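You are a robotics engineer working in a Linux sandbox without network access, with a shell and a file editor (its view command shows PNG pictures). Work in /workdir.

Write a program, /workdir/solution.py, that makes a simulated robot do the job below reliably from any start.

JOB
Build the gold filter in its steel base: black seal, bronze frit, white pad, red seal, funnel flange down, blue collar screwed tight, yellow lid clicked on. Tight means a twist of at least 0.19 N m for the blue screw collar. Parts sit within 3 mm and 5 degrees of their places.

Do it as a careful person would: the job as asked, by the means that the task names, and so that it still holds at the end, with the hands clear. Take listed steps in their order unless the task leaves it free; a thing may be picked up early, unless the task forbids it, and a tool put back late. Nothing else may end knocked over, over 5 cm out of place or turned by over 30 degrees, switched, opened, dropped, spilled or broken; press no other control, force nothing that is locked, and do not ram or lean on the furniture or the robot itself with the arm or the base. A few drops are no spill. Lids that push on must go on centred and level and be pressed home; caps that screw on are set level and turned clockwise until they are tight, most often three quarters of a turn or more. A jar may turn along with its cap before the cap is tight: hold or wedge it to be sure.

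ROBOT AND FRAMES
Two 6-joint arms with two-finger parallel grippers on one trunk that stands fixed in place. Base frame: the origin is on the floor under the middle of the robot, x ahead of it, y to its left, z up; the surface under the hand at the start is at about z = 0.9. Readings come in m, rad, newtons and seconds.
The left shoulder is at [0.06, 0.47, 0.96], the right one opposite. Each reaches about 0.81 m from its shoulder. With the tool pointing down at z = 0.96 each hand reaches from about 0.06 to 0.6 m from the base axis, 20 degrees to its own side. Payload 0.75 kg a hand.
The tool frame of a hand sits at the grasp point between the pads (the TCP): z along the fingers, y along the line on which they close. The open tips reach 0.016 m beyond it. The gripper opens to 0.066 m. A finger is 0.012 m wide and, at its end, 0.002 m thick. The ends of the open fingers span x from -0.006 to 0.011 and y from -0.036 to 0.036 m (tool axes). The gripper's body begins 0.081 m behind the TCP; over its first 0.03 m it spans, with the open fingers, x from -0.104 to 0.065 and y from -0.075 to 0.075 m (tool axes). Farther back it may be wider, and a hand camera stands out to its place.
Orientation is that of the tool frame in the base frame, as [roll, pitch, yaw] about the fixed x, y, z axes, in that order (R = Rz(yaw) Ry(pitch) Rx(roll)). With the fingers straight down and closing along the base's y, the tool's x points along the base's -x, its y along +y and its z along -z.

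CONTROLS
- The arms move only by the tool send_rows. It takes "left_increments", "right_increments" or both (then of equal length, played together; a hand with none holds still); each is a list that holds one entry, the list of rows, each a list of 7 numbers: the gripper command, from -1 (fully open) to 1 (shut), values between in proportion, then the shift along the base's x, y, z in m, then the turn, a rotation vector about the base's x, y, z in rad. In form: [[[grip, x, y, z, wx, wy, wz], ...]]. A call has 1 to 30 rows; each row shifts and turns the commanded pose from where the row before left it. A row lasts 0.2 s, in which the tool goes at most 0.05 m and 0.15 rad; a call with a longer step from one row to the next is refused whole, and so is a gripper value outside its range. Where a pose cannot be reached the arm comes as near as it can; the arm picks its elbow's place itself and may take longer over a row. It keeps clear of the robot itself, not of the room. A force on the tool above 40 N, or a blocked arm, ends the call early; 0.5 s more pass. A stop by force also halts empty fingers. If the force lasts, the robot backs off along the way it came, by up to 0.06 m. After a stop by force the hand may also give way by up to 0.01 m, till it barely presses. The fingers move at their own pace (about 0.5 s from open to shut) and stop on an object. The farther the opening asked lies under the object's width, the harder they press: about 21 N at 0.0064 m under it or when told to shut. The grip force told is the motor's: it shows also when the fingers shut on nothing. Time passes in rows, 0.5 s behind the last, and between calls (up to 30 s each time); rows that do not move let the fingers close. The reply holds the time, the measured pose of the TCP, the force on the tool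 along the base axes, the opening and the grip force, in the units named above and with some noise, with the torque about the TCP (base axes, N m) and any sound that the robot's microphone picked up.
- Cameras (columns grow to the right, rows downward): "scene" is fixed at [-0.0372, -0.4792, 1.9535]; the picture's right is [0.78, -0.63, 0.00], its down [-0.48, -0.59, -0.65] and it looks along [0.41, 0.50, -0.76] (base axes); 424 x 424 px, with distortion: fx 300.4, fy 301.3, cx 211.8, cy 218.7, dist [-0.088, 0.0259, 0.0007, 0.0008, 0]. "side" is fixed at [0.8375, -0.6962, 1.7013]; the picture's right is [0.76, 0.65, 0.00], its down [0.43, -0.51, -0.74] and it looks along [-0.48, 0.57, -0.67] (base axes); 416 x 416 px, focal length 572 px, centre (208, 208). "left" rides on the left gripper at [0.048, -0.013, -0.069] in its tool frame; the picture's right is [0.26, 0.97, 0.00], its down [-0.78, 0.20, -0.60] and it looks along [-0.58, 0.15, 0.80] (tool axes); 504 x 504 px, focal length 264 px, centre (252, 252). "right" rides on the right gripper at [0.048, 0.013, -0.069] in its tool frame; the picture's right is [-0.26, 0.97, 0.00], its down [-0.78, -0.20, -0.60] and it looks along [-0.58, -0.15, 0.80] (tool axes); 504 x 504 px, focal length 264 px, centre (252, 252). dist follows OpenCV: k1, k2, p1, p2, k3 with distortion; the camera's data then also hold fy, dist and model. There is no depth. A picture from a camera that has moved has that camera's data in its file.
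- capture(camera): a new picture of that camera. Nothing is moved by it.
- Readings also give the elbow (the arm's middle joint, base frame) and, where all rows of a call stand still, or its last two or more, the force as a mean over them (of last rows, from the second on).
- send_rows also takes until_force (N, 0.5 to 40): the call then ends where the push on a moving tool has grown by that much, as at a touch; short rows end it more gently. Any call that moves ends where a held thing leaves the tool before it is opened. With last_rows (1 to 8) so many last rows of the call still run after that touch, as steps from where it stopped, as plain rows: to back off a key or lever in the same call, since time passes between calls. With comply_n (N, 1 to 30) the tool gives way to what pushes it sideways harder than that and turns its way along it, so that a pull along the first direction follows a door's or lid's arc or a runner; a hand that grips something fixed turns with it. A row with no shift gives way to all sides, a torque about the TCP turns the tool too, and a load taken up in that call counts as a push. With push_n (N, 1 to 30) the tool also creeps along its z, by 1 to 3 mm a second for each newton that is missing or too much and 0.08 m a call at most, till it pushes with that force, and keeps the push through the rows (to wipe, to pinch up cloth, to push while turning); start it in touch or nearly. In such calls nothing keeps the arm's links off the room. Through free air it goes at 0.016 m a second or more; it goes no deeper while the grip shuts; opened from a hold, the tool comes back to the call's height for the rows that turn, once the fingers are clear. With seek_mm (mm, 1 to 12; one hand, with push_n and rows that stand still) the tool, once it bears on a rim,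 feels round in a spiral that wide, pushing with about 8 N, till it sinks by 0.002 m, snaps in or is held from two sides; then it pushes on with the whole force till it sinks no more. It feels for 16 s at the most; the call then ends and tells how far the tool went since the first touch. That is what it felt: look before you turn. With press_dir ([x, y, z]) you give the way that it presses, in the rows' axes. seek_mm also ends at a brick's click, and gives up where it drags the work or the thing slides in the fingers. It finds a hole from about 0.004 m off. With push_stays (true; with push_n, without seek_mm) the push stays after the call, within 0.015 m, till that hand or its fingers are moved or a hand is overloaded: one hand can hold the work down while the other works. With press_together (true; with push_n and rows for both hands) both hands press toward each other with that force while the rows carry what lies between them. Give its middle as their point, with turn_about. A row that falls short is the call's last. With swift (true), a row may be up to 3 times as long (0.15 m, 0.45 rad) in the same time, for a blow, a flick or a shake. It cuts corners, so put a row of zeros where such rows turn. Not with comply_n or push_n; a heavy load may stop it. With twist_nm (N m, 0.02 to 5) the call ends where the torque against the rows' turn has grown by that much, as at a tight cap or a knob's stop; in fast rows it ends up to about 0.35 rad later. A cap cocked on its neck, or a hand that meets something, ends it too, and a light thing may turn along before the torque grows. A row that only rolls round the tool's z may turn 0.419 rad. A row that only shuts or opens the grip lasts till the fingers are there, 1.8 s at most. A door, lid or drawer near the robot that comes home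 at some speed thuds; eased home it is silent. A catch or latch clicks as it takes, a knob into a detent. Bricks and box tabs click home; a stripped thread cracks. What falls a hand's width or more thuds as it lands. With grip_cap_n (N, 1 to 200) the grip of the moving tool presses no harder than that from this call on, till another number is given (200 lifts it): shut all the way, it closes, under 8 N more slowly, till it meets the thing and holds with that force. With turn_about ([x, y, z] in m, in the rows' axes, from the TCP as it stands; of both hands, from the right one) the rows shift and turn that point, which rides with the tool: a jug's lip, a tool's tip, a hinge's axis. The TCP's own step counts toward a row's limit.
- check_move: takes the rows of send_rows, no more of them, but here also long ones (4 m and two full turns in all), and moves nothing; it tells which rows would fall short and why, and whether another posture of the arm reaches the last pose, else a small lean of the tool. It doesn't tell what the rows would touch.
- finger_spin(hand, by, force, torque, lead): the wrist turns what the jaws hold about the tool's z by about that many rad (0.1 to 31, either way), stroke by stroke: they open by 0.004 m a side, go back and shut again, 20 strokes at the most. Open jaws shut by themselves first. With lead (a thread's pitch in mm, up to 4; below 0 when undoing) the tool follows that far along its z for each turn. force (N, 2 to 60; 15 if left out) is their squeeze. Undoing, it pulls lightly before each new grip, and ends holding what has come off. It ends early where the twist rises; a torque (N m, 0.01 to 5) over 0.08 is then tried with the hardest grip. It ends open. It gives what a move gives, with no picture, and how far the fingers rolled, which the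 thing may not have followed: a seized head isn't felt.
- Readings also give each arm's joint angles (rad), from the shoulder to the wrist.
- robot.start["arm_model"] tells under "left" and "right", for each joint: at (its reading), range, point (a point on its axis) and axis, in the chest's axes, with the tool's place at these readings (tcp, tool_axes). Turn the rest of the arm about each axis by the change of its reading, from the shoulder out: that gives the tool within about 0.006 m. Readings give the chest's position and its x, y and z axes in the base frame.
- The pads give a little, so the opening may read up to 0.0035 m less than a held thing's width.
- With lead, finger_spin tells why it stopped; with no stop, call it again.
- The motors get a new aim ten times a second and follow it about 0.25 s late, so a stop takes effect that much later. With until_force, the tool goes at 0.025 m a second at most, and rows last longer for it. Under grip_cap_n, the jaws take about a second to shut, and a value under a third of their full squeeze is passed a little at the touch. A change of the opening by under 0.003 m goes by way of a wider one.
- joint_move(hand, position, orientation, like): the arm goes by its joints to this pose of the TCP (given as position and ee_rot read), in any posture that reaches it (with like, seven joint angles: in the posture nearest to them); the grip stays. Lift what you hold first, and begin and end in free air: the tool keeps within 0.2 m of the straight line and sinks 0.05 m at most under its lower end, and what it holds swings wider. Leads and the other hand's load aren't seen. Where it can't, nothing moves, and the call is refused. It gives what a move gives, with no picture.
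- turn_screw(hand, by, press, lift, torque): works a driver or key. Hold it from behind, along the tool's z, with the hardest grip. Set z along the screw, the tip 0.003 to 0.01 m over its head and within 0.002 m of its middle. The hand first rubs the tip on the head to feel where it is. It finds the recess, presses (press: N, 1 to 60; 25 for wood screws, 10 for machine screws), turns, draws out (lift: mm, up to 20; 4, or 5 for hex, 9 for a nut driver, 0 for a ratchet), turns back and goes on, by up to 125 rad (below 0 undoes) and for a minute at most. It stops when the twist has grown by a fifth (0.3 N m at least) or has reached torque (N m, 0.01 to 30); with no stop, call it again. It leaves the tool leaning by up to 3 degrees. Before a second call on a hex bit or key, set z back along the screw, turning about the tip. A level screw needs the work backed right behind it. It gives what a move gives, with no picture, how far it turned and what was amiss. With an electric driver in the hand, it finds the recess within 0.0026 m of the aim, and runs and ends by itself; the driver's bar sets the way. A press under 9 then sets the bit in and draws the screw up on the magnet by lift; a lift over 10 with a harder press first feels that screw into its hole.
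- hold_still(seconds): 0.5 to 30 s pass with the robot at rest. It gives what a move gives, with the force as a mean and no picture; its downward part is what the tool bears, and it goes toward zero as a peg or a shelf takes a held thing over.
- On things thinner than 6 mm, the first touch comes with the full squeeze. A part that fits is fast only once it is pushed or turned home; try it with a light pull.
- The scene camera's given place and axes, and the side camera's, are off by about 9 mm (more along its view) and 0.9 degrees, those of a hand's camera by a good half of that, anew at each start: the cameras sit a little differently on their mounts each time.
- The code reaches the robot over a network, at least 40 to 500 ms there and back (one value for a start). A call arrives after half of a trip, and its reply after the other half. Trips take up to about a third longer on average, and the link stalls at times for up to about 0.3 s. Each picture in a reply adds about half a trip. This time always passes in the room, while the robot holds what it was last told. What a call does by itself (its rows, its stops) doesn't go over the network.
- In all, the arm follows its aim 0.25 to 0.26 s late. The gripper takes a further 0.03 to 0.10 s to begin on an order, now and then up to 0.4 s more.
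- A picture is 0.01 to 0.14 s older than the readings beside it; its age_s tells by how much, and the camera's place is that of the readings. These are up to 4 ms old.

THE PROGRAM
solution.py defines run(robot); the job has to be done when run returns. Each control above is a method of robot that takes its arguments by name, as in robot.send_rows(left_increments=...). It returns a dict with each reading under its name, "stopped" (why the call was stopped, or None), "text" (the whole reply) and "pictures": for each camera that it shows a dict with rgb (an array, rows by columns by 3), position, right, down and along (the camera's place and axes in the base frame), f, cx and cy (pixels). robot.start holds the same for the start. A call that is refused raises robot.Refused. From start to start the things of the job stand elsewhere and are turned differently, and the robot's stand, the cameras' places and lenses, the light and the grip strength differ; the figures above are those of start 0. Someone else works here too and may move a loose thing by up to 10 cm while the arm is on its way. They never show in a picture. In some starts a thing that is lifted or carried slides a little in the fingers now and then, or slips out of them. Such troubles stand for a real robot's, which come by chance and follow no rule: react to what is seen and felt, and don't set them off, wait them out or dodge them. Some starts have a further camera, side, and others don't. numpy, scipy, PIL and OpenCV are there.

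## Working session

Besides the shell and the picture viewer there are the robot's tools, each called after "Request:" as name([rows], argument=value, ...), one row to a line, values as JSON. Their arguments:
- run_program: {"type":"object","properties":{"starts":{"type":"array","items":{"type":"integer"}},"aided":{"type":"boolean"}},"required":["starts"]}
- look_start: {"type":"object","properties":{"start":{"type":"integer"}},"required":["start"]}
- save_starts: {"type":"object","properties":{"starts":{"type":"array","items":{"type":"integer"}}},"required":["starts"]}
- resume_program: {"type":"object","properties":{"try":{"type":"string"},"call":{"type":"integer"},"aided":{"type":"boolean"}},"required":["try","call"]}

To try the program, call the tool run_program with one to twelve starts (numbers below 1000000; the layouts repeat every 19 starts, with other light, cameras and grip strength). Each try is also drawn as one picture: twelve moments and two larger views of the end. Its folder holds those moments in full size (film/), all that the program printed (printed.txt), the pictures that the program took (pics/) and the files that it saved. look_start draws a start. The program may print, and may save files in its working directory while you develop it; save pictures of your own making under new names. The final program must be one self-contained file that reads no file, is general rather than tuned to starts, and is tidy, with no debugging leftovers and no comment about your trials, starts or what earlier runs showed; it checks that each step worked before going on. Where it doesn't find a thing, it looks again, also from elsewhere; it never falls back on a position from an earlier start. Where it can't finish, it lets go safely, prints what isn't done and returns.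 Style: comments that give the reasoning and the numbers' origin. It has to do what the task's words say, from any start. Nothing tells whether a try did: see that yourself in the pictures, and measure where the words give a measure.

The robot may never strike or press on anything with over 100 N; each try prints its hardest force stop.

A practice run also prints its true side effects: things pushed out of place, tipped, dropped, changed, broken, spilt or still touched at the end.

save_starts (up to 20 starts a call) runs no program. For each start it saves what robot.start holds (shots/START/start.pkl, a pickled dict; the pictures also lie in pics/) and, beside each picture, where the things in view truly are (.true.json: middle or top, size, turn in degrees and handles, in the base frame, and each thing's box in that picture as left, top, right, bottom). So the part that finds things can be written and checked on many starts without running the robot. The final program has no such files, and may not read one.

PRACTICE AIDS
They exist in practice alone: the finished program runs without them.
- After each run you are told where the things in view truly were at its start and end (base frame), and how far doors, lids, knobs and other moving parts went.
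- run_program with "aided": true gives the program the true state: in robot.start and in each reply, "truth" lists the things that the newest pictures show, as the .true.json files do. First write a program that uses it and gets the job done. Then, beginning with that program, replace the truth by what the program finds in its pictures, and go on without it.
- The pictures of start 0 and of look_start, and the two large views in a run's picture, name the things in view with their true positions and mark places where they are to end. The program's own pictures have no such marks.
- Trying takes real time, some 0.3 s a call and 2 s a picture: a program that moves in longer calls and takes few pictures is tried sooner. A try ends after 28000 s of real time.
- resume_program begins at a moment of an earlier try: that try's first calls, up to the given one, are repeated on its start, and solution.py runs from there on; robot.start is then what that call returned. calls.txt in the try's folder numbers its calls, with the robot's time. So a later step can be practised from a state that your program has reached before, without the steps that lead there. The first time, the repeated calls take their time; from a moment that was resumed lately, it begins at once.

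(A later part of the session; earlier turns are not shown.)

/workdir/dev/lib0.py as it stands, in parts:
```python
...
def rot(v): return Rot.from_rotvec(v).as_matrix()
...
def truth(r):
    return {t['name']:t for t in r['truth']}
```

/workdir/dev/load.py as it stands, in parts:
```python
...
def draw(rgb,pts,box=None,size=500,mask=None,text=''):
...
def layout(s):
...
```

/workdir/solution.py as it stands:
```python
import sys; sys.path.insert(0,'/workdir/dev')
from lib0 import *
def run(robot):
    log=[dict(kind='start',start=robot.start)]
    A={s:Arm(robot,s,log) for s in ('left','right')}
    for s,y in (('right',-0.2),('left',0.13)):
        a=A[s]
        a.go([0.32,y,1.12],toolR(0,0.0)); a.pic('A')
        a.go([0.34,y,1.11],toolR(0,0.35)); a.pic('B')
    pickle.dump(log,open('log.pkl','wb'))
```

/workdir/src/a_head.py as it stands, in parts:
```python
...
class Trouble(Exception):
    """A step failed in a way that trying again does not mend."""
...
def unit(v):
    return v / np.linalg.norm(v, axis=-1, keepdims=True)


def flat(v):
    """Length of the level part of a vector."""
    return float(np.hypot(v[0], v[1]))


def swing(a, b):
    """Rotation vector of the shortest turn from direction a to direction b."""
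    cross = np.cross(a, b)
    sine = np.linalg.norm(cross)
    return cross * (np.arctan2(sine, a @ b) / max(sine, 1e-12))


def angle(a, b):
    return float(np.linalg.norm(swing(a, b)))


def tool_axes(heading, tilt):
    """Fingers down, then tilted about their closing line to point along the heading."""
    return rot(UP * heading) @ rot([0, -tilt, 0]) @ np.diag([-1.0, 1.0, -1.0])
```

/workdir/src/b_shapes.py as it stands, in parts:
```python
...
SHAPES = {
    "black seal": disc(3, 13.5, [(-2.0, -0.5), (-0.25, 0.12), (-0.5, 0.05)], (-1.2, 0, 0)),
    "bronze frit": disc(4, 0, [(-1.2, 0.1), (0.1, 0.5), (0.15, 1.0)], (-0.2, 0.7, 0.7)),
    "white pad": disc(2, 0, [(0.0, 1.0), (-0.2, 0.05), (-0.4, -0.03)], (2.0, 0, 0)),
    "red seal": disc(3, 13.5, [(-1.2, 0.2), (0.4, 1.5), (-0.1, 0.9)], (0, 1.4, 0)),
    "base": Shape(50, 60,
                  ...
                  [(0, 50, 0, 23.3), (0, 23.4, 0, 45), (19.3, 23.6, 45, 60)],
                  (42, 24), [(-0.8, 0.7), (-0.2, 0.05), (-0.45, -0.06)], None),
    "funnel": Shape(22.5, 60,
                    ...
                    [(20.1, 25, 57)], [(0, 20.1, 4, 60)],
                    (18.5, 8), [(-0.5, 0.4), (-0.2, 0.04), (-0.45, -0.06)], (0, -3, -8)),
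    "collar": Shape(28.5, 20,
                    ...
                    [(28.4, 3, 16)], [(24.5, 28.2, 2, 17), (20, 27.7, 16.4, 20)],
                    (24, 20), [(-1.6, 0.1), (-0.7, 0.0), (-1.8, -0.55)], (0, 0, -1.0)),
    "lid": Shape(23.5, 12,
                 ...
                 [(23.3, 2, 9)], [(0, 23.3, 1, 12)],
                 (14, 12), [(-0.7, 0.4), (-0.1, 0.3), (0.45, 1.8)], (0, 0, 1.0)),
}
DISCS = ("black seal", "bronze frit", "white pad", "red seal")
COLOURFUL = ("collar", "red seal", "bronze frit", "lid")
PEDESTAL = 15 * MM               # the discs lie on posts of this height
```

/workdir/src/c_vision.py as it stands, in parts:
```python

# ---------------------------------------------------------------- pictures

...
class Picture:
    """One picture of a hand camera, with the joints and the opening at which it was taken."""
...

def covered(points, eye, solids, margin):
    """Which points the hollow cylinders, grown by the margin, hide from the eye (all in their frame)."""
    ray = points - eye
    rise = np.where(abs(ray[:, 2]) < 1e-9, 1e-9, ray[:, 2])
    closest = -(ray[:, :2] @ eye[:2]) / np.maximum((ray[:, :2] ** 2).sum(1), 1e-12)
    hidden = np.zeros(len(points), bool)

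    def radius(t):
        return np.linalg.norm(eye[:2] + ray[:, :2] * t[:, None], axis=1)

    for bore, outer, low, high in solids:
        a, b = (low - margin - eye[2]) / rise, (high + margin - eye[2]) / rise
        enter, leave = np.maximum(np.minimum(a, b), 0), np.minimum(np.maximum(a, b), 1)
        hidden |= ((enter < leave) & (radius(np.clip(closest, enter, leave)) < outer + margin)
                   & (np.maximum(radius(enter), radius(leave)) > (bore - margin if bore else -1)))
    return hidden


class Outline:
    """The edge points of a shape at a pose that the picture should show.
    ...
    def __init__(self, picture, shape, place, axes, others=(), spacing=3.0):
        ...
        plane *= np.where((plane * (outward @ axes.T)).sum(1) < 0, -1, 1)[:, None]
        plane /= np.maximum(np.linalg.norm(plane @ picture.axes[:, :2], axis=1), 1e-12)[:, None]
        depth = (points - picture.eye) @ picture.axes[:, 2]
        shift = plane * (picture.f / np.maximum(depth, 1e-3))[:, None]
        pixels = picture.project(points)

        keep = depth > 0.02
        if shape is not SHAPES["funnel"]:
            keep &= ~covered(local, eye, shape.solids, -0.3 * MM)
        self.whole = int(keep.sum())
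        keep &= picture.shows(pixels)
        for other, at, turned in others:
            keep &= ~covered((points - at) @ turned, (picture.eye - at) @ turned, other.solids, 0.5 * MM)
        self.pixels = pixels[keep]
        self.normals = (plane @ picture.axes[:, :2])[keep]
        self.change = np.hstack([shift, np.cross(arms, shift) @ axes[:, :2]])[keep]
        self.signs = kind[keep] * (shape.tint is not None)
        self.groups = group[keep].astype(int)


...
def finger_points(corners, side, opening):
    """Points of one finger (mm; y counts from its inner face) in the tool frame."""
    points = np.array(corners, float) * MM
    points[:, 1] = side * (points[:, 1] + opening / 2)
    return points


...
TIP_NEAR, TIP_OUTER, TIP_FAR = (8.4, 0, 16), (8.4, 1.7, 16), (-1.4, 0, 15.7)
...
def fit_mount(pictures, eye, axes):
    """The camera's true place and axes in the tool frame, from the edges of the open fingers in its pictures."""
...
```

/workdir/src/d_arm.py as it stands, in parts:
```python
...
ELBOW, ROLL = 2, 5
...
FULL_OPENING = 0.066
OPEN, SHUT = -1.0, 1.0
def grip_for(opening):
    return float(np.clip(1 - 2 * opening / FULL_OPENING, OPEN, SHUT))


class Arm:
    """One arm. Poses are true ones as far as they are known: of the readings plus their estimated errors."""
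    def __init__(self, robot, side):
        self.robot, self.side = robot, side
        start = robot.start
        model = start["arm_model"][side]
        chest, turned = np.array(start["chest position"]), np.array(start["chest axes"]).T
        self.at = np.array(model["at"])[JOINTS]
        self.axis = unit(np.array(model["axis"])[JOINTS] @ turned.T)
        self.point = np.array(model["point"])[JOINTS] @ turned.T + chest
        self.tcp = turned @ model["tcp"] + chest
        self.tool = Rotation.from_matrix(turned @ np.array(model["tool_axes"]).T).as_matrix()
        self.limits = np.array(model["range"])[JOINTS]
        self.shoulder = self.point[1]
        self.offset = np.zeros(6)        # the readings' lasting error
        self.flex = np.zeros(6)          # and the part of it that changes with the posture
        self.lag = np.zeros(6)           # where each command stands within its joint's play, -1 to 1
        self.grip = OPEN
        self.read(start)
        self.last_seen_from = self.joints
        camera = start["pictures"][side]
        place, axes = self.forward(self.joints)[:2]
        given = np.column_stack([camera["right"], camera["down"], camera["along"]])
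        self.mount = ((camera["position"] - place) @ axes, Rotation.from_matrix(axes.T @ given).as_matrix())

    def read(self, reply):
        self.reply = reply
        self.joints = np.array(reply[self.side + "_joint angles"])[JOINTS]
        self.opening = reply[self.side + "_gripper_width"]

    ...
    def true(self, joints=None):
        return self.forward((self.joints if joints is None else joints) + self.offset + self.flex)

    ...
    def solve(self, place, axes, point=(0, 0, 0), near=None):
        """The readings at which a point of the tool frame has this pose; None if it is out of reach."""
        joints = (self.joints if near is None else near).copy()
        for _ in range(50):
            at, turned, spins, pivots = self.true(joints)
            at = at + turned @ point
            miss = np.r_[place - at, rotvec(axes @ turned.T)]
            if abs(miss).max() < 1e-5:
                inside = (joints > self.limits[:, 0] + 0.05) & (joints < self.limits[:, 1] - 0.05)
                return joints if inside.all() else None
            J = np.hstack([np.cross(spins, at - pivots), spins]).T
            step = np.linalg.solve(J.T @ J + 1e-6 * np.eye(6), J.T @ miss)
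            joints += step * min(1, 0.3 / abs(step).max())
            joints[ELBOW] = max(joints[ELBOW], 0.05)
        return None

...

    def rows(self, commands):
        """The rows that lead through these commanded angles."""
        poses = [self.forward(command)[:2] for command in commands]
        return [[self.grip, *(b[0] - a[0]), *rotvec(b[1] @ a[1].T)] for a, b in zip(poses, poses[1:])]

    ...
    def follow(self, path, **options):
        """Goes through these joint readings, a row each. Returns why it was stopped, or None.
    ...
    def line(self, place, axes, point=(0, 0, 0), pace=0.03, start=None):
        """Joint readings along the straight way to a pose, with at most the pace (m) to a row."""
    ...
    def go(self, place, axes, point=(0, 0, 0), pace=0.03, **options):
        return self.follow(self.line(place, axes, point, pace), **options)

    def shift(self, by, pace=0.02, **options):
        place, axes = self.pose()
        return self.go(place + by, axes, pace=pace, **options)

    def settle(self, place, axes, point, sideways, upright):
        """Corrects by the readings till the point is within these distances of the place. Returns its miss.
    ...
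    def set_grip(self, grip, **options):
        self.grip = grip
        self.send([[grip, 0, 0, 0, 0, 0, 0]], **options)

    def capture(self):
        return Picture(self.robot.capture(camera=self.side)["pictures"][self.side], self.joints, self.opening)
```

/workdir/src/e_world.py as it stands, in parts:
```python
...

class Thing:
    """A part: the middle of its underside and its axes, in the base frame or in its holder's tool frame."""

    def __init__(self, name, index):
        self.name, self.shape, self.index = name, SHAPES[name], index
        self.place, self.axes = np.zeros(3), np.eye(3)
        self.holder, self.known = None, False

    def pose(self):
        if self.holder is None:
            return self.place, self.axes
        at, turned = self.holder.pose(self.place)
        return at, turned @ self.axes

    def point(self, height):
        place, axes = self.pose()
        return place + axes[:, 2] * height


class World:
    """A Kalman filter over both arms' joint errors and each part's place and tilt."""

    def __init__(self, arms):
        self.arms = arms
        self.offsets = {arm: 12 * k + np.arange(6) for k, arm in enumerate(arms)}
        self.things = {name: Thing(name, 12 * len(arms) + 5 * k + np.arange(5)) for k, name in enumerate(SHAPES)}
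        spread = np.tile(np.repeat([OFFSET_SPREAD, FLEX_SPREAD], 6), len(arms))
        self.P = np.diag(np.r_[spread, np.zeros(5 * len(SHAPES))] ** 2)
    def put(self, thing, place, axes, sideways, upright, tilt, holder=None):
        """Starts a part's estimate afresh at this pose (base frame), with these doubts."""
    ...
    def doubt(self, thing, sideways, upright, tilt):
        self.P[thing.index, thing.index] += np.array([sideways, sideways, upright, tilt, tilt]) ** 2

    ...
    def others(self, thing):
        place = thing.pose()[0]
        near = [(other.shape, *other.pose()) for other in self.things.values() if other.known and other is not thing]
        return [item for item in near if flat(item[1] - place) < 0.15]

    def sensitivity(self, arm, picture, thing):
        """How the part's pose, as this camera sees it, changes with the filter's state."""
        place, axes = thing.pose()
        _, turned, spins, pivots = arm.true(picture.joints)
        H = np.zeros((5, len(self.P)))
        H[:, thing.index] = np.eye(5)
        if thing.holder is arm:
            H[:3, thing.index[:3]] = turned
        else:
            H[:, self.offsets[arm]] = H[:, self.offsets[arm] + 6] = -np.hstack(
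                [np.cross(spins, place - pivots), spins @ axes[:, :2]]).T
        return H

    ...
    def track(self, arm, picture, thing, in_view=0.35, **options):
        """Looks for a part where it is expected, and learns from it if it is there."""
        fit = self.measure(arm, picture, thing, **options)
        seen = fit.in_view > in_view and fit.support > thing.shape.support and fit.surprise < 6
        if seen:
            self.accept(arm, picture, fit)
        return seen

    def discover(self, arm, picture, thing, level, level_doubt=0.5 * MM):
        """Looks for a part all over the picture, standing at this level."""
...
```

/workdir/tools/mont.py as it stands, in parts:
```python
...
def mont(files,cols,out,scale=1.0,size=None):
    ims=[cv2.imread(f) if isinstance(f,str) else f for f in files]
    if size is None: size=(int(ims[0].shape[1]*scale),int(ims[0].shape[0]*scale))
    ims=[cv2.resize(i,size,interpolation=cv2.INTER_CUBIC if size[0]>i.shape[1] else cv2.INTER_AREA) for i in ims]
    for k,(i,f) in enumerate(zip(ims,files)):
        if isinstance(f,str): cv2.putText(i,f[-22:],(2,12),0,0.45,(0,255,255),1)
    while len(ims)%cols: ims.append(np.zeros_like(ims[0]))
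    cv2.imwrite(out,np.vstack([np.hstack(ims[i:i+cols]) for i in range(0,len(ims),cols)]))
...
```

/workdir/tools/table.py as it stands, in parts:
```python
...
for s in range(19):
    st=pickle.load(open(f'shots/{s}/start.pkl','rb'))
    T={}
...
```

```bash
cd /workdir; python - <<'E'
import re
s=open('src/b_shapes.py').read()
for a,b in [("[(-2.0, -0.5), (-0.25, 0.12), (-0.5, 0.05)]","[(-1.6, -0.5), (-0.2, 0.08), (-0.4, -0.05)]"),
("[(-1.2, 0.1), (0.1, 0.5), (0.15, 1.0)]","[(-1.1, -0.2), (0.16, 0.4), (0.3, 0.85)]"),
("[(0.0, 1.0), (-0.2, 0.05), (-0.4, -0.03)]","[(0.08, 0.8), (-0.18, 0.04), (-0.4, -0.06)]"),
("[(-1.2, 0.2), (0.4, 1.5), (-0.1, 0.9)]","[(-1.0, 0.0), (0.45, 1.2), (0.0, 0.65)]"),
("[(-0.8, 0.7), (-0.2, 0.05), (-0.45, -0.06)]","[(-0.7, 0.6), (-0.15, 0.02), (-0.35, -0.09)]"),
("[(-0.5, 0.4), (-0.2, 0.04), (-0.45, -0.06)]","[(-0.4, 0.3), (-0.15, 0.02), (-0.3, -0.09)]"),
("[(-1.6, 0.1), (-0.7, 0.0), (-1.8, -0.55)]","[(-1.2, 0.2), (-0.6, 0.0), (-1.6, -0.5)]"),
("[(-0.7, 0.4), (-0.1, 0.3), (0.45, 1.8)]","[(-0.5, 0.3), (-0.1, 0.19), (0.35, 1.7)]")]:
    assert a in s; s=s.replace(a,b)
open('src/b_shapes.py','w').write(s)
s=open('src/c_vision.py').read()
s=s.replace('''def covered(points, eye, solids, margin):
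    """Which points the hollow cylinders, grown by the margin, hide from the eye (all in their frame)."""
''','''def covered(points, eye, solids):
    """Which points these hollow cylinders hide from the eye (all in their frame)."""
    margin = -0.3 * MM           # so that a surface does not hide the edges that lie on it
''').replace(", shape.solids, -0.3 * MM)",", shape.solids)").replace(", other.solids, 0.5 * MM)",", other.solids)")
open('src/c_vision.py','w').write(s)
s=open('src/e_world.py').read()
i=s.index('class Thing'); j=s.index('class World')
s=s[:i]+'''class Thing:
    """A part: the middle of its underside and its axes, in the frame of its holder (a hand, the base, or none)."""

    def __init__(self, name, index):
        self.name, self.shape, self.index = name, SHAPES[name], index
        self.place, self.axes = np.zeros(3), np.eye(3)
        self.holder, self.known = None, False

    def pose(self, point=(0, 0, 0)):
        """Where a point of the part is in the robot's base frame, and the part's axes."""
        place = self.place + self.axes @ point
        if self.holder is None:
            return place, self.axes
        at, turned = self.holder.pose(place)
        return at, turned @ self.axes


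'''+s[j:]
s=s.replace('''        if thing.holder is arm:
            H[:3, thing.index[:3]] = turned
        else:
            H[:, self.offsets[arm]] = H[:, self.offsets[arm] + 6] = -np.hstack(
                [np.cross(spins, place - pivots), spins @ axes[:, :2]]).T
        return H''','''        holder = thing.holder
        if holder is not None:
            H[:3, thing.index[:3]] = holder.pose()[1]
        if isinstance(holder, Thing):
            H[:3, holder.index[:3]] = np.eye(3)
            H[:, holder.index[3:]] = turning(holder.axes.T[:2], holder.place)
        if holder is not arm:
            H[:, self.offsets[arm]] = H[:, self.offsets[arm] + 6] = -turning(*arm.true(picture.joints)[2:])
        return H''').replace('''        _, turned, spins, pivots = arm.true(picture.joints)
        H = np.zeros''','''
        def turning(spins, pivots):
            return np.hstack([np.cross(spins, place - pivots), spins @ axes[:, :2]]).T

        H = np.zeros''')
open('src/e_world.py','w').write(s)
E
cat > src/f_job.py <<'E'

# ---------------------------------------------------------------- handling

RIM, WELL_FLOOR = 60 * MM, 45 * MM           # heights on the base
SEARCH_ORDER = COLOURFUL + ("black seal", "base", "white pad", "funnel")     # the surest first
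TRAVEL = BENCH + 0.19            # the tool crosses the bench at this height: 6 cm over the finished filter

# For each part: the height (mm) at which it is gripped, its radius there, and the point of the tool that goes there.
# The discs are taken by the very tips, which cannot follow them into the well.
GRIPS = {name: (SHAPES[name].height / 2, 18.5 * MM, np.array([4.5, 0, 13]) * MM) for name in DISCS}
GRIPS["funnel"] = (42 * MM, 20.1 * MM, np.array([3.5, 0, 10]) * MM)
GRIPS["collar"] = (10 * MM, 28.4 * MM, np.array([3.5, 0, 11]) * MM)
GRIPS["lid"] = (7 * MM, 23.3 * MM, np.array([3.5, 0, 12]) * MM)

# Points on the open fingers and on the gripper's body (from the task's description), for keeping clear of things.
HAND = np.vstack([finger_points(np.linspace(a, b, 5), side, FULL_OPENING)
                  for side in (1, -1) for a, b in ((TIP_OUTER, (26, 40, -55)), (TIP_FAR, (-30, 38, -62)))]
                 + [[(x, y, -0.081) for x in np.linspace(-0.104, 0.065, 7) for y in np.linspace(-0.075, 0.075, 7)]])


class Handler:
    """Finding, picking and carrying."""

    def __init__(self, robot):
        self.robot = robot
        self.right, self.left = Arm(robot, "right"), Arm(robot, "left")
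        self.arms = [self.right, self.left]
        self.world = World(self.arms)
        self.things = self.world.things
        self.base = self.things["base"]
        self.working = None

    # -- looking

    def look(self, arm, *things, **options):
        """Takes a picture and tracks these parts in it. Returns which of them were seen."""
        self.picture = arm.capture()
        self.world.prepare(arm, self.picture)
        return [self.world.track(arm, self.picture, thing, **options) for thing in things]

    def level(self, thing):
        return BENCH + (PEDESTAL if thing.name in DISCS else 0)

    def take_stock(self, arm, picture):
        """Tracks or discovers every loose part in a view from above."""
        self.world.prepare(arm, picture)
        for name in SEARCH_ORDER:
            thing = self.things[name]
            if thing.holder is None and not (thing.known and self.world.track(arm, picture, thing, 0.7)):
                self.world.discover(arm, picture, thing, self.level(thing))

    def view_from(self, arm, y, tilt):
        self.call(arm)
        arm.go(np.array([0.33, y, BENCH + 0.21]), tool_axes(0, tilt))
        return arm.capture()

    def survey(self):
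        for arm, y in ((self.right, -0.16), (self.left, 0.1)):
            pictures = [Picture(self.robot.start["pictures"][arm.side], arm.last_seen_from, FULL_OPENING),
                        self.view_from(arm, y, 10 * DEG)]
            pictures[0].opening = pictures[1].opening
            arm.mount = fit_mount(pictures[::-1], *arm.mount)
            for picture in pictures:
                self.take_stock(arm, picture)
        self.sweep(list(self.things.values()))

    def sweep(self, wanted):
        """Looks over the bench from one place after another until these parts are found."""
        for y, tilt in ((0.02, 20), (0.2, 15), (-0.07, 20), (-0.26, 15), (-0.18, 28), (-0.34, 0), (-0.1, -5),
                        (0.1, -5), (0.12, 28), (0.26, 5)):
            if all(thing.known for thing in wanted):
                return
            arm = self.left if y > 0 else self.right
            self.take_stock(arm, self.view_from(arm, y, tilt * DEG))
        missing = [thing.name for thing in wanted if not thing.known]
        if missing:
            raise Trouble("not found: " + ", ".join(missing))

    # -- getting about

    def park(self, arm):
        place = np.array([0.24, 0.38 if arm is self.left else -0.38, BENCH + 0.24])
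        self.rise(arm)
        arm.go(place, tool_axes(arm.heading(place), 0), pace=0.04)

    def call(self, arm):
        """One arm works at a time; the other waits at its side."""
        if self.working is not arm:
            self.park(self.left if arm is self.right else self.right)
            self.working = arm

    @staticmethod
    def raised(arm, place, axes, height):
        """The tool's place at this height over another, drawn in towards the shoulder as far as its reach demands."""
        inward = unit((arm.shoulder - place) * (1, 1, 0))
        for back in np.arange(0, 0.2, 0.01):
            above = np.r_[place[:2], max(height, place[2])] + inward * back
            joints = arm.solve(above, axes, near=arm.posture(above, axes))
            if joints is not None and joints[ELBOW] > 0.5:
                return above
        raise Trouble(f"the {arm.side} arm cannot get above {np.round(place, 3)}")

    def rise(self, arm):
        place, axes = arm.pose()
        if place[2] < TRAVEL - 0.02:
            arm.go(self.raised(arm, place, axes, TRAVEL), axes)

    def travel(self, arm, place, axes, height):
        """Over everything to the given height above a pose of the tool."""
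        self.call(arm)
        goal = self.raised(arm, place, axes, height)
        here, turned = arm.pose()
        stops = [(goal, axes)]
        if flat(goal - here) > 0.04:
            stops = [(self.raised(arm, here, turned, TRAVEL), turned), (self.raised(arm, place, axes, TRAVEL), axes)] + stops
        path = []
        for stop in stops:
            path += arm.line(*stop, start=path[-1] if path else None)
        if arm.follow(path):
            raise Trouble(f"the {arm.side} arm was stopped on its way")

    # -- planning a grip

    def clearance(self, place, axes, but):
        """How far the hand stays from the other parts at this pose."""
        points = place + HAND @ axes.T
        least = 1.0
        for thing in self.things.values():
            if thing.known and thing not in but:
                at = thing.pose()[0]
                # The base's spout stands out to 72 mm, in a direction that is not tracked.
                for radius, top in ([(0.072, 0.018), (0.05, 0.028), (0.024, RIM)] if thing is self.base
                                    else [(thing.shape.radius, thing.shape.height)]):
                    beside, over = np.linalg.norm((points - at)[:, :2], axis=1) - radius, points[:, 2] - at[2] - top
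                    least = min(least, np.maximum(beside, over).min())
        return least

    def best_heading(self, arm, places, tilt, point, but):
        """(cost, heading) for bringing a point of the tool to these places, which lie over one another."""
        best = (np.inf, None)
        for swerve in np.array([0, 15, -15, 30, -30, 50, -50, 75, -75]) * DEG:
            heading = arm.heading(places[0]) + swerve
            axes = tool_axes(heading, tilt)
            cost = abs(swerve) / 4 + 40 * max(0, 0.015 - self.clearance(places[0] - axes @ point, axes, but))
            if cost < best[0]:
                # An elbow bent by 0.55 rad has 2 cm of reach in hand for what is not known yet.
                postures = [arm.solve(place, axes, point, arm.posture(place, axes)) for place in places]
                if all(joints is not None and joints[ELBOW] > 0.55 for joints in postures):
                    best = (cost, heading)
        return best

    def plan(self, thing, heights, arms=None):
        """Arm, tilt and heading to pick a part with, so that its underside can then be at these heights over the base.

        The part has to stay level, so the tilt that the farther of the two places needs holds for both.
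        """
        height, _, point = GRIPS[thing.name]
        source = thing.pose((0, 0, height))[0]
        goals = [self.base.pose((0, 0, z + height))[0] for z in heights]
        best = (np.inf, None)
        for arm in arms or self.arms:
            for tilt in np.arange(0, 53, 4) * DEG:
                if tilt < best[0]:
                    there = self.best_heading(arm, goals, tilt, point, self.assembly() + [thing])
                    if there[1] is not None:
                        cost, heading = self.best_heading(arm, [source, source + UP * 0.03], tilt, point, [thing])
                        cost += there[0] + tilt + (arm is not self.working) * 2 * DEG
                        if cost < best[0]:
                            best = (cost, (arm, tilt, heading))
        if best[1] is None:
            raise Trouble(f"neither arm reaches both the {thing.name} and the base")
        return best[1]

    def assembly(self):
        return [thing for thing in self.things.values() if self.base in (thing, thing.holder)]

    # -- picking

    def find_again(self, arm, thing):
        """A part is not where it was: look round from here, then over the whole bench."""
        thing.known, thing.holder = False, None
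        if not self.world.discover(arm, self.picture, thing, self.level(thing) - 4 * MM, 8 * MM):
            self.sweep([thing])

    def pick(self, thing, heights):
        """Takes a part up. Returns the arm and its tilt."""
        height, radius, point = GRIPS[thing.name]
        for _ in range(5):
            arm, tilt, heading = self.plan(thing, heights)
            axes = tool_axes(heading, tilt)

            def target():
                return thing.pose((0, 0, height))[0]

            arm.grip = OPEN
            self.travel(arm, target() - axes @ point, axes, target()[2] + 0.08)
            self.world.doubt(thing, 1 * MM, 0.3 * MM, 0.2 * DEG)
            seen = self.look(arm, thing)[0]
            if seen:
                top = thing.shape.height - height
                arm.go(target() + UP * (top + 0.02), axes, point, pace=0.02)
                seen = self.look(arm, thing)[0]
            if seen:
                arm.settle(target() + UP * (top + 0.012), axes, point, 1.5 * MM, 5 * MM)
                arm.go(target(), axes, point, pace=0.008)
                for _ in range(3):
                    seen = self.look(arm, thing)[0]
                    before = arm.joints
                    arm.settle(target(), axes, point, 1.0 * MM, 0.9 * MM)
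                    if not seen or abs(arm.joints - before).max() < 0.005:
                        break
            if not seen:
                self.rise(arm)
                self.find_again(arm, thing)
                continue
            arm.set_grip(SHUT, grip_cap_n=self.squeeze)
            place, turned = thing.pose()
            # The fingers draw the part into their middle.
            across = arm.pose()[1][:, 1]
            place = place - across * ((target() - arm.pose()[0]) @ across)
            self.world.put(thing, place, turned, 1 * MM, 1 * MM, 3 * DEG, arm)
            if abs(arm.opening - 2 * radius) < 5 * MM:
                arm.shift(UP * 0.025, pace=0.008)
                if self.look(arm, thing)[0]:
                    return arm, tilt
            raise Trouble("pick failed")
        raise Trouble(f"the {thing.name} could not be picked up")

    squeeze = 8

    # -- placing

    def level_axes(self, thing, heading, tilt):
        """The tool's axes that set the held part's axis along the base's."""
        axes = tool_axes(heading, tilt)
        return rot(swing(axes @ thing.axes[:, 2], self.base.axes[:, 2])) @ axes

    def over_base(self, thing):
        """The part's place in the frame of the base, and its tilt against it."""
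        place, axes = thing.pose()
        return (place - self.base.place) @ self.base.axes, angle(axes[:, 2], self.base.axes[:, 2])

    def bring(self, arm, thing, heading, tilt, height, sideways, upright, looks=3, aside=(0, 0)):
        """Holds the part with its underside at this height on the base's axis, as checked in a picture."""
        for _ in range(looks):
            self.world.doubt(thing, 0.2 * MM, 0.2 * MM, 0.5 * DEG)
            arm.settle(self.base.pose((*aside, height()))[0], self.level_axes(thing, heading, tilt), thing.place,
                       0.7 * sideways, 0.8 * upright)
            if not all(self.look(arm, self.base, thing)):
                return False
            place = self.over_base(thing)[0]
            if flat(place[:2] - aside) < sideways and abs(place[2] - height()) < upright:
                break
        return True

    def tip_drop(self, arm, thing):
        """How far the lowest corner of the fingertips hangs under the held part."""
        corners = np.vstack([finger_points([TIP_NEAR, TIP_FAR], side, arm.opening) for side in (1, -1)])
        return -((corners - thing.place) @ thing.axes[:, 2]).min()

    def put_disc(self, thing, floor, aside=(0, 0)):
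        arm, tilt = self.pick(thing, (RIM, RIM + 0.03))
        heading = self.best_heading(arm, [self.base.pose((0, 0, RIM + z))[0] for z in (0, 0.03)], tilt,
                                    GRIPS[thing.name][2], self.assembly() + [thing])[1]
        axes = self.level_axes(thing, heading, tilt)
        above = self.base.pose((0, 0, RIM))[0] - axes @ thing.place
        self.travel(arm, above, axes, above[2] + 0.07)
        self.world.doubt(self.base, 1 * MM, 0.2 * MM, 0.1 * DEG)
        self.look(arm, self.base, thing)

        def release():
            return RIM + max(self.tip_drop(arm, thing), 0) + 1.8 * MM

        self.bring(arm, thing, heading, tilt, lambda: release() + 0.02, 2 * MM, 4 * MM, 1)
        self.mark('above ' + thing.name, arm=arm.side, heading=heading, tilt=tilt)
        self.drop(arm, thing, heading, tilt, floor, aside)

    def drop(self, arm, thing, heading, tilt, floor, aside):
        def release():
            return RIM + max(self.tip_drop(arm, thing), 0) + 1.8 * MM

        self.bring(arm, thing, heading, tilt, release, 0.5 * MM, 1.3 * MM, 5, aside)
        print('   release at', (self.over_base(thing)[0] * 1000).round(2), round(self.over_base(thing)[1] / DEG, 1), 'tips', round(self.tip_drop(arm, thing) * 1000, 1))
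        arm.set_grip(grip_for(0.046))
        self.world.put(thing, *self.base.pose((0, 0, floor)), 0.7 * MM, 1 * MM, 3 * DEG, self.base)
        arm.grip = OPEN
        arm.shift(UP * 0.015 - arm.pose()[1][:, 2] * 0.04)
        self.look(arm, self.base, thing)
        print('   seated at', (self.over_base(thing)[0] * 1000).round(2), round(self.over_base(thing)[1] / DEG, 1))

    def mark(self, *a, **k):
        pass

E
python - <<'E'
s=open('/workdir/src/d_arm.py').read()
s=s.replace('''    def rows(self, commands):''','''    def posture(self, place, axes):
        """Angles to start solving from: the arm turned to the place, elbow up, wrist down."""
        heading = self.heading(place)
        facing = np.arctan2(axes[1, 1], axes[0, 1]) - np.pi / 2
        return np.array([heading, 0.5, 1.0, 0, 1.2, (heading - facing + np.pi) % (2 * np.pi) - np.pi])

    def rows(self, commands):''')
open('/workdir/src/d_arm.py','w').write(s)
E
cat > dev/tail.py <<'E'

# ================================================================ development harness
import pickle as _pk, os as _os, sys as _sys, time as _time, traceback as _tb
np.set_printoptions(precision=3, suppress=True, linewidth=200)
class Proxy:
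    def __init__(s, robot, first=0):
        s.robot, s.start, s.n, s.log, s.truth, s.pics = robot, robot.start, first, [], {}, []
    def __getattr__(s, name):
        def f(**k):
            r = getattr(s.robot, name)(**k); s.n += 1
            if r.get('truth'): s.truth = {t['name']: t for t in r['truth']}
            if name == 'capture': s.raw = r['pictures'][k['camera']]
            else:
                s.clock = r.get('clock')
                s.log.append((s.n, name, k, {a: b for a, b in r.items() if a not in ('pictures', 'truth')}))
                snd = [l for l in r['text'].split('\n') if 'sound' in l.lower() or 'hear' in l.lower()]
                if r['stopped'] or snd: print('  [%d]' % s.n, 'STOP' if r['stopped'] else '', r['stopped'] or '', *snd)
            return r
        return f
def snapshot(job):
    w = job.world
    return dict(P=w.P.copy(), working=job.working and job.working.side,
        arms={a.side: {k: v for k, v in vars(a).items() if k not in ('robot',)} | {'reply': None} for a in job.arms},
        things={n: dict(place=t.place.copy(), axes=t.axes.copy(), known=t.known, holder=None if t.holder is None else getattr(t.holder, 'side', 'base')) for n, t in w.things.items()},
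        extra={k: v for k, v in vars(job).items() if isinstance(v, (int, float, str, bool, dict, set)) and k != 'things'})
def restore(job, s):
    job.world.P = s['P'].copy(); A = {a.side: a for a in job.arms}; A['base'] = job.base; A[None] = None
    job.working = A[s['working']]; vars(job).update(s['extra'])
    for k, v in s['arms'].items(): vars(A[k]).update(v)
    for n, t in s['things'].items(): vars(job.things[n]).update(t, holder=A[t['holder']])
def harness(robot, cls, resume=None, verbose=True):
    px = Proxy(robot)
    if resume:
        ck = _pk.load(open(resume[0] + '/marks.pkl', 'rb')); start0 = ck['start']; m = ck[resume[1]]
        px.start = start0; job = cls(px); restore(job, m['state']); px.n = m['n']; job.kw = m['kw']
    else: start0 = robot.start; job = cls(px)
    marks = {'start': start0}; looks = []
    def mark(name, **kw):
        marks[name] = dict(n=px.n, state=snapshot(job), kw=kw); print('MARK', name, 'call', px.n, 't', getattr(px, 'clock', 0), kw)
    job.mark = mark
    W = job.world; prep, meas = W.prepare, W.measure
    def prepare(arm, p):
        looks.append(dict(n=px.n, side=arm.side, rgb=p.raw['rgb'], cam={k: p.raw[k] for k in ('f', 'cx', 'cy')}, joints=p.joints, opening=p.opening, state=snapshot(job), fits=[], truth=px.truth))
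        prep(arm, p)
    def measure(arm, p, thing, **k):
        f = meas(arm, p, thing, **k)
        if f.in_view > 0:
            L = Outline(p, thing.shape, f.place, f.axes, W.others(thing))
            looks[-1]['fits'].append(dict(name=thing.name, pixels=L.pixels, groups=L.groups, support=f.support, in_view=f.in_view, surprise=f.surprise, corr=f.correction, place=f.place, axes=f.axes, eye=p.eye, cam=p.axes))
        if verbose and p.eye[2] < 1.16 + 0.0 * f.support and 'hint' not in k:
            print('  [%d] L%d %s %-11s view %.2f sup %.2f surp %.1f' % (px.n, len(looks) - 1, arm.side[0], thing.name, f.in_view, f.support, f.surprise), (f.correction[:3] * 1000).round(1), (f.correction[3:] / DEG).round(1))
        return f
    W.prepare, W.measure = prepare, measure
    init = Picture.__init__
    def pinit(s, data, *a): init(s, data, *a); s.raw = data
    Picture.__init__ = pinit
    def finish():
        Picture.__init__ = init
        _pk.dump(marks, open('marks.pkl', 'wb')); _pk.dump(dict(looks=looks, calls=px.log, start=start0), open('log.pkl', 'wb'))
    return job, px, finish
E
cat > build.py <<'E'
import sys,glob
s=''.join(open(f).read() for f in sorted(glob.glob('/workdir/src/[a-y]_*.py')))
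if len(sys.argv)>1: s+=open('/workdir/dev/tail.py').read()+open(sys.argv[1]).read()
open('/workdir/solution.py','w').write(s.rstrip('\n')+'\n'); compile(s,'solution.py','exec')
E
cat > dev/x1.py <<'E'
def run(robot):
    job, px, finish = harness(robot, Handler)
    try:
        job.survey(); job.mark('surveyed')
        floor = WELL_FLOOR
        for n in DISCS:
            job.put_disc(job.things[n], floor); floor += SHAPES[n].height
            print('   truth', [(t['name'], t['centre'], t['tilt']) for t in px.truth.values() if n.split()[-1] in t['name'] and n.split()[0] in t['name']])
        job.mark('discs')
    except Exception: _tb.print_exc(file=_sys.stdout)
    finally: finish()
E
cat > tools/show.py <<'E'
"show.py run looks... : overlays of the fits"
exec(open('/workdir/dev/load.py').read())
import argparse
ap=argparse.ArgumentParser(); ap.add_argument('run'); ap.add_argument('looks',nargs='+'); ap.add_argument('-s',type=int,default=480); ap.add_argument('-c',type=int,default=3); ap.add_argument('-f',action='store_true'); ap.add_argument('-n',action='store_true'); ap.add_argument('-o')
a=ap.parse_args(); L=pickle.load(open(glob.glob(f'/workdir/runs/{a.run}*')[0]+'/log.pkl','rb'))['looks']; ims=[]
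for w in a.looks:
    for i in (range(int(w.split(':')[0]),min(len(L),int(w.split(':')[1]))) if ':' in w else [int(w)]):
        l=L[i]; F=[f for f in l['fits'] if not a.o or a.o in f['name']]; pts=[f['pixels'] for f in F]; box=None
        if a.f or not pts: box=(252,252,504)
        elif a.n: p=np.vstack(pts); lo=p.min(0)-10; hi=p.max(0)+10; box=(*(lo+hi)/2,max(hi-lo))
        ims.append(draw(l['rgb'],[] if a.n else pts,box=box,size=a.s,text=f'L{i} '+' '.join(f"{f['name'][:5]} {f['support']:.2f}" for f in F)))
mont(ims,min(a.c,len(ims)),'/workdir/view/a.png')
E
python build.py dev/x1.py; cat > /tmp/t3.py <<'E'
exec(open('/workdir/dev/load.py').read())
class R: pass
for s in range(19):
    r=R(); r.start=pickle.load(open(f'shots/{s}/start.pkl','rb')); T=layout(s); H=Handler(r)
    for n,c in T.items(): H.world.put(H.things[n],c,np.eye(3),0,0,0)
    if len(T)<8: print(s,'missing',set(SHAPES)-set(T))
    o=[]; t=time.time()
    for n,hs in [(d,(RIM,RIM+.03)) for d in DISCS]+[('funnel',(.057,.075)),('collar',(.045,.125)),('lid',(.11,.13))]:
        if n not in T: continue
        try: a,tl,h=H.plan(H.things[n],hs); o.append('%s%2d/%+3d'%(a.side[0],round(tl/DEG),round((h-a.heading(T[n]))/DEG)))
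        except Trouble as e: o.append('  none ')
        if n!='funnel' and 0: pass
        H.things[n].known=False
    print('%2d'%s,*o,'dist R %.3f L %.3f'%(flat(T['base']-H.right.shoulder),flat(T['base']-H.left.shoulder)),round(time.time()-t,1))
E
python /tmp/t3.py
```

```text
 0 r12/ +0 r24/ +0 r20/ +0 r36/ +0 r 0/ +0 r 0/ +0 r 0/ +0 dist R 0.513 L 0.768 6.8
 1 l 0/ +0 l 0/ +0 l 0/ +0 l 0/ +0 r12/ +0 r16/ +0 r16/+15 dist R 0.566 L 0.503 8.9
 2 r12/ +0 r28/ +0 r24/ +0 l32/ +0 r 0/ +0 r 0/ +0 r 0/ +0 dist R 0.482 L 0.658 7.1
 3 l12/-15 l12/ +0 l12/ +0 l12/ +0 r12/ +0 r 4/ +0 r 8/ +0 dist R 0.533 L 0.574 7.3
 4 r48/ +0 l44/+30 l44/ +0 l44/ +0 r16/ +0 r16/ +0 r20/ +0 dist R 0.579 L 0.705 16.5
 5 r 0/ +0 r 8/ +0 r16/ +0 r24/ +0 r 0/ +0 r 0/ +0 r 0/ +0 dist R 0.371 L 0.713 4.0
 6 l12/ +0 l12/ +0 l12/ +0 l12/ +0 r20/ +0 r24/ +0 r24/ +0 dist R 0.605 L 0.570 12.3
 7 l32/ +0 l32/ +0 l32/ +0 l32/ +0 l36/ +0 r12/ +0 l36/ +0 dist R 0.564 L 0.657 16.5
 8 l12/ +0 l12/ +0 l12/ +0 l12/ +0 r 4/ +0 r20/ +0 r 8/ +0 dist R 0.541 L 0.585 8.9
 9 l28/+30 l28/-30 l28/ +0 l28/ +0 r28/ +0 r32/ +0 r32/ +0 dist R 0.636 L 0.635 17.5
10 r16/ +0 l20/ +0 l20/ +0 l20/ +0 r 0/ +0 r 0/ +0 r 0/ +0 dist R 0.472 L 0.615 7.1
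11 l20/-15 l20/-15 l20/ +0 l20/ +0 r12/ +0 r16/ +0 r16/ +0 dist R 0.571 L 0.609 12.1
12 l20/-15 r16/ +0 l20/ +0 l20/ +0 l24/ +0 r 0/ +0 r 0/ +0 dist R 0.479 L 0.613 8.9
13 r 8/ +0 r12/ +0 r28/ +0 r32/ +0 r 8/ +0 r 8/ +0 r24/ +0 dist R 0.546 L 0.688 8.6
14 r 8/ +0 r16/ +0 r28/ +0 r32/ +0 r 0/ +0 r 0/ +0 r 0/ +0 dist R 0.480 L 0.665 6.4
15 r20/ +0 l24/ +0 l24/ +0 l24/ +0 r 0/ +0 r 0/ +0 l32/ +0 dist R 0.509 L 0.631 10.4
16 r16/ +0 l32/ +0 r32/ +0 l32/ +0 r20/ +0 r20/ +0 r24/ +0 dist R 0.598 L 0.664 12.1
17 l 4/-15 l 4/ +0 l 4/ +0 l 4/ +0 r16/ +0 r20/ +0 r20/ +0 dist R 0.589 L 0.551 10.8
18 l 0/ +0 l 0/ +0 l 0/ +0 l 0/ +0 r12/ +0 r16/ +0 r16/ +0 dist R 0.568 L 0.501 10.2
```

```bash
cd /workdir; python - <<'E'
s=open('/workdir/src/d_arm.py').read()
s=s.replace('''        self.shoulder = self.point[1]
''','''        self.shoulder = self.point[1]
        self.wrist = (self.point[4] - self.tcp) @ self.tool
        self.span = np.linalg.norm(self.point[ELBOW] - self.shoulder) + np.linalg.norm(self.point[4] - self.point[ELBOW])
''').replace('''        joints = (self.joints if near is None else near).copy()
''','''        if np.linalg.norm(place + axes @ (self.wrist - point) - self.shoulder) > self.span - 1 * MM:
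            return None
        joints = (self.joints if near is None else near).copy()
''')
open('/workdir/src/d_arm.py','w').write(s)
E
python build.py dev/x1.py; python /tmp/t3.py | sed -n '1p;5p'
```

```text
 0 r12/ +0 r24/ +0 r20/ +0 r36/ +0 r 0/ +0 r 0/ +0 r 0/ +0 dist R 0.513 L 0.768 0.1
 4 r48/ +0 l44/+30 l44/ +0 l44/ +0 r16/ +0 r16/ +0 r20/ +0 dist R 0.579 L 0.705 0.4
```

Request:
run_program(starts=[1], aided=true)

```text
start 1: the program ran to its end; ended at 210 s after 147 calls; force stops 0; side effects: none; picture: runs/009_start1/film.png
truly, at the start (base frame, m): steel filter base middle [0.325, 0.036, 0.93], turned -91.0 degrees; black seal middle [0.284, 0.18, 0.916], turned -111.0 degrees; bronze frit middle [0.352, 0.154, 0.917], turned -111.0 degrees; white filter pad middle [0.31, 0.247, 0.916], turned -111.0 degrees; red seal middle [0.378, 0.222, 0.916], turned -111.0 degrees; clear filter funnel middle [0.357, -0.274, 0.93], turned -127.0 degrees; blue screw collar middle [0.466, -0.169, 0.91], turned -150.0 degrees; yellow funnel lid middle [0.3, -0.06, 0.906], turned -180.0 degrees; disc rest middle [0.331, 0.201, 0.907], turned -111.0 degrees; waste bottle cap middle [0.665, 0.115, 1.064], turned -90.0 degrees; waste bottle middle [0.665, 0.115, 0.986], turned -90.0 degrees; wash bottle middle [0.676, 0.224, 1.005], turned -30.0 degrees; memory module middle [0.612, -0.245, 0.905], turned -85.0 degrees; short stir bar middle [0.674, -0.035, 0.908], turned -82.0 degrees
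truly, at the end (base frame, m): steel filter base middle [0.325, 0.036, 0.93], turned -91.0 degrees; black seal middle [0.314, 0.036, 0.945], turned -117.0 degrees; bronze frit middle [0.314, 0.036, 0.949], turned -124.0 degrees; white filter pad middle [0.314, 0.036, 0.952], turned -126.0 degrees; red seal middle [0.314, 0.036, 0.955], turned -133.0 degrees; clear filter funnel middle [0.357, -0.274, 0.93], turned -127.0 degrees; blue screw collar middle [0.466, -0.169, 0.91], turned -150.0 degrees; yellow funnel lid middle [0.3, -0.06, 0.906], turned -180.0 degrees; disc rest middle [0.331, 0.201, 0.907], turned -111.0 degrees; waste bottle cap middle [0.665, 0.115, 1.064], turned -90.0 degrees; waste bottle middle [0.665, 0.115, 0.986], turned -90.0 degrees; short stir bar middle [0.674, -0.035, 0.908], turned -82.0 degrees; glass dish middle [0.685, -0.035, 0.907], turned -90.0 degrees; long stir bar middle [0.696, -0.035, 0.908], turned -102.0 degrees; memory module middle [0.612, -0.245, 0.905], turned -85.0 degrees
truly, parts that move: left waste cupboard door turns from 0 (shut) to 108 (open) degrees: 0 at the start, 0 to 0 on the way, 0 at the end
[97] L30 l white pad   view 0.77 sup 1.00 surp 0.6 [-0.4  0.1 -0.4] [-0.2 -0.5]
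  [99] L31 l base        view 0.60 sup 0.74 surp 2.2 [ 0.9 -0.4  1.5] [-0.2 -1. ]
  [99] L31 l white pad   view 0.77 sup 0.65 surp 0.4 [ 0.  -0.1 -0.2] [-0.1 -0.2]
  [102] L32 l base        view 0.44 sup 0.67 surp 1.2 [ 0.3  0.  -0.7] [ 0.3 -0.3]
  [102] L32 l white pad   view 0.77 sup 0.77 surp 0.3 [-0.  0. -0.] [ 0.2 -0. ]
MARK above white pad call 102 t 145.8 {'arm': 'left', 'heading': np.float64(-1.049350731756629), 'tilt': np.float64(0.0)}
  [111] L33 l base        view 0.50 sup 0.72 surp 2.1 [ 0.6 -0.5  1.5] [-0.1 -0. ]
  [111] L33 l white pad   view 0.77 sup 0.54 surp 2.9 [ 0.5 -0.6  0.2] [-0.3 -0.4]
   release at [-1.3  -1.46 62.58] 0.3 tips 0.6
  [114] L34 l base        view 0.82 sup 0.80 surp 4.2 [-0.4 -0.6 -3.5] [-0.4 -0.3]
  [114] L34 l white pad   view 0.00 sup 0.00 surp 0.0 [ 2.5 -2.4 -4.1] [0.1 0.1]
   seated at [ 0.  0. 52.] 0.0
   truth [('white filter pad', [0.314, 0.036, 0.952], 0)]
  [116] L35 l red seal    view 1.00 sup 0.96 surp 1.0 [-2.5 -3.3  0.4] [-0.2  0.2]
  [118] L36 l red seal    view 1.00 sup 0.93 surp 1.4 [0.6 0.1 1.3] [0.2 0.2]
  [122] L37 l red seal    view 1.00 sup 0.93 surp 1.5 [-0.3 -0.5 -0.5] [0.2 0.3]
  [127] L38 l red seal    view 1.00 sup 0.93 surp 1.3 [-0.4  0.  -0.1] [0.  0.2]
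  [130] L39 l red seal    view 0.86 sup 1.00 surp 0.4 [-0.   0.1  0.3] [ 0.5 -0.4]
  [132] L40 l base        view 0.74 sup 0.75 surp 2.1 [ 3.6 -1.1  1.6] [-0.3 -1.1]
  [132] L40 l red seal    view 0.86 sup 1.00 surp 0.2 [ 0. -0.  0.] [-0.  -0.1]
  [135] L41 l base        view 0.67 sup 0.75 surp 1.5 [ 0.4 -0.9  0.8] [-0.4  0.3]
  [135] L41 l red seal    view 0.86 sup 1.00 surp 0.1 [-0. -0. -0.] [ 0. -0.]
MARK above red seal call 135 t 194.1 {'arm': 'left', 'heading': np.float64(-1.0500159090365084), 'tilt': np.float64(0.0)}
  [138] L42 l base        view 0.43 sup 0.85 surp 1.6 [-1.  -0.2 -0.7] [-0.1  0.2]
  [138] L42 l red seal    view 0.86 sup 0.97 surp 0.3 [ 0. -0. -0.] [0.1 0.1]
  [144] L43 l base        view 0.44 sup 0.78 surp 0.5 [ 0.1 -0.   0.1] [0.  0.1]
  [144] L43 l red seal    view 0.86 sup 0.99 surp 0.2 [-0.  0.  0.] [-0.   0.1]
   release at [-0.24 -0.16 64.43] 0.6 tips 2.5
  [147] L44 l base        view 0.82 sup 0.65 surp 2.6 [ 0.3 -0.  -3.9] [-0.   0.3]
  [147] L44 l red seal    view 1.00 sup 0.93 surp 1.7 [ 0.2 -0.4  1.6] [-0.   0.5]
   seated at [ 0.22 -0.42 55.38] 0.5
   truth [('red seal', [0.314, 0.036, 0.955], 0)]
MARK discs call 147 t 209.3 {}
```

```bash
cd /workdir; grep -v "L[0-9] " runs/009_start1/printed.txt | head -38 | cut -c1-110; python tools/show.py 009 10 11 12 14 33 34 -s 500
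```

```text
MARK surveyed call 6 t 11.7 {}
  [24] L10 l base        view 0.77 sup 0.73 surp 1.4 [-0.4  0.3 -0.2] [-0.3  0.2]
  [24] L10 l black seal  view 0.86 sup 0.93 surp 0.3 [-0. -0.  0.] [ 0.1 -0.1]
MARK above black seal call 24 t 37.9 {'arm': 'left', 'heading': np.float64(-1.044641950683044), 'tilt': np.flo
  [33] L11 l base        view 0.61 sup 0.84 surp 1.0 [-0.5 -0.5  0.2] [-0.1 -0.1]
  [33] L11 l black seal  view 0.86 sup 0.76 surp 0.3 [ 0.  -0.  -0.1] [-0.1 -0.2]
  [42] L12 l base        view 0.61 sup 0.87 surp 2.9 [ 0.4 -0.8  0.9] [-0.1 -0.1]
  [42] L12 l black seal  view 0.86 sup 0.74 surp 0.5 [ 0.  -0.  -0.1] [-0.1 -0.2]
  [46] L13 l base        view 0.59 sup 0.89 surp 2.2 [-0.4  0.5 -0.4] [0. 0.]
  [46] L13 l black seal  view 0.86 sup 0.76 surp 0.3 [ 0.  -0.  -0.1] [-0.1 -0.1]
   release at [ 0.31 -0.05 65.85] 0.3 tips 3.2
  [49] L14 l base        view 1.00 sup 0.78 surp 0.6 [ 0.3  0.  -0.1] [ 0.  -0.2]
  [49] L14 l black seal  view 0.85 sup 0.79 surp 1.1 [-0.4 -0.4  0.9] [ 0.7 -0.3]
   seated at [-0.34 -0.36 45.76] 0.8
   truth [('black seal', [0.314, 0.036, 0.945], 0)]
  [51] L15 l bronze frit view 1.00 sup 1.00 surp 0.5 [-0.4 -1.2  1.1] [-0.1  0.1]
  [53] L16 l bronze frit view 1.00 sup 1.00 surp 0.8 [-0.8  0.   0.3] [0.1 0. ]
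  [57] L17 l bronze frit view 1.00 sup 0.98 surp 1.0 [-0.5 -0.  -0.1] [ 0.1 -0.2]
  [59] L18 l bronze frit view 1.00 sup 0.98 surp 1.2 [ 0.3 -0.   0.2] [-0.  -0.1]
  [63] L19 l bronze frit view 1.00 sup 1.00 surp 1.5 [-0.3 -0.3  0. ] [ 0. -0.]
  [66] L20 l bronze frit view 0.74 sup 1.00 surp 0.3 [ 0.1 -0.1 -0.2] [ 0.4 -0.4]
  [68] L21 l base        view 0.69 sup 0.79 surp 1.3 [ 0.3 -0.9  1.1] [-0.5 -0.4]
  [68] L21 l bronze frit view 0.76 sup 1.00 surp 0.1 [ 0.  0. -0.] [-0.1  0. ]
  [70] L22 l base        view 0.42 sup 0.84 surp 0.5 [-0.7 -0.9  0.7] [-0.2 -0. ]
  [70] L22 l bronze frit view 0.74 sup 0.91 surp 0.4 [-0.  0. -0.] [-0.2 -0.2]
MARK above bronze frit call 70 t 101.9 {'arm': 'left', 'heading': np.float64(-1.0489070499342057), 'tilt': np.
  [79] L23 l base        view 0.48 sup 0.81 surp 1.8 [ 0.7  0.7 -0.2] [-0.  -0.2]
  [79] L23 l bronze frit view 0.76 sup 0.51 surp 0.2 [-0. -0. -0.] [-0.1 -0.1]
   release at [-1.07 -0.55 62.8 ] 0.4 tips 0.7
  [82] L24 l base        view 0.84 sup 0.85 surp 1.6 [ 0.5 -0.1 -0.2] [ 0.1 -0.4]
  [82] L24 l bronze frit view 0.81 sup 0.32 surp 4.1 [ 0.2 -1.6  3.5] [-2.  -3.5]
   seated at [-0. -0. 48.] 0.0
   truth [('bronze frit', [0.314, 0.036, 0.949], 0)]
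  [84] L25 l white pad   view 1.00 sup 1.00 surp 0.3 [-0.4 -0.3  0.5] [0.  0.1]
  [86] L26 l white pad   view 1.00 sup 1.00 surp 0.8 [-0.7 -0.6 -0.2] [0.2 0.1]
  [89] L27 l white pad   view 1.00 sup 1.00 surp 1.2 [-0.1  0.5 -0. ] [-0.1 -0.3]
  [92] L28 l white pad   view 1.00 sup 0.95 surp 2.7 [ 0.6 -0.6  0.3] [-0.2 -0.2]
  [94] L29 l white pad   view 1.00 sup 0.97 surp 1.7 [-0.4  0.1 -0.4] [ 0. -0.]
```

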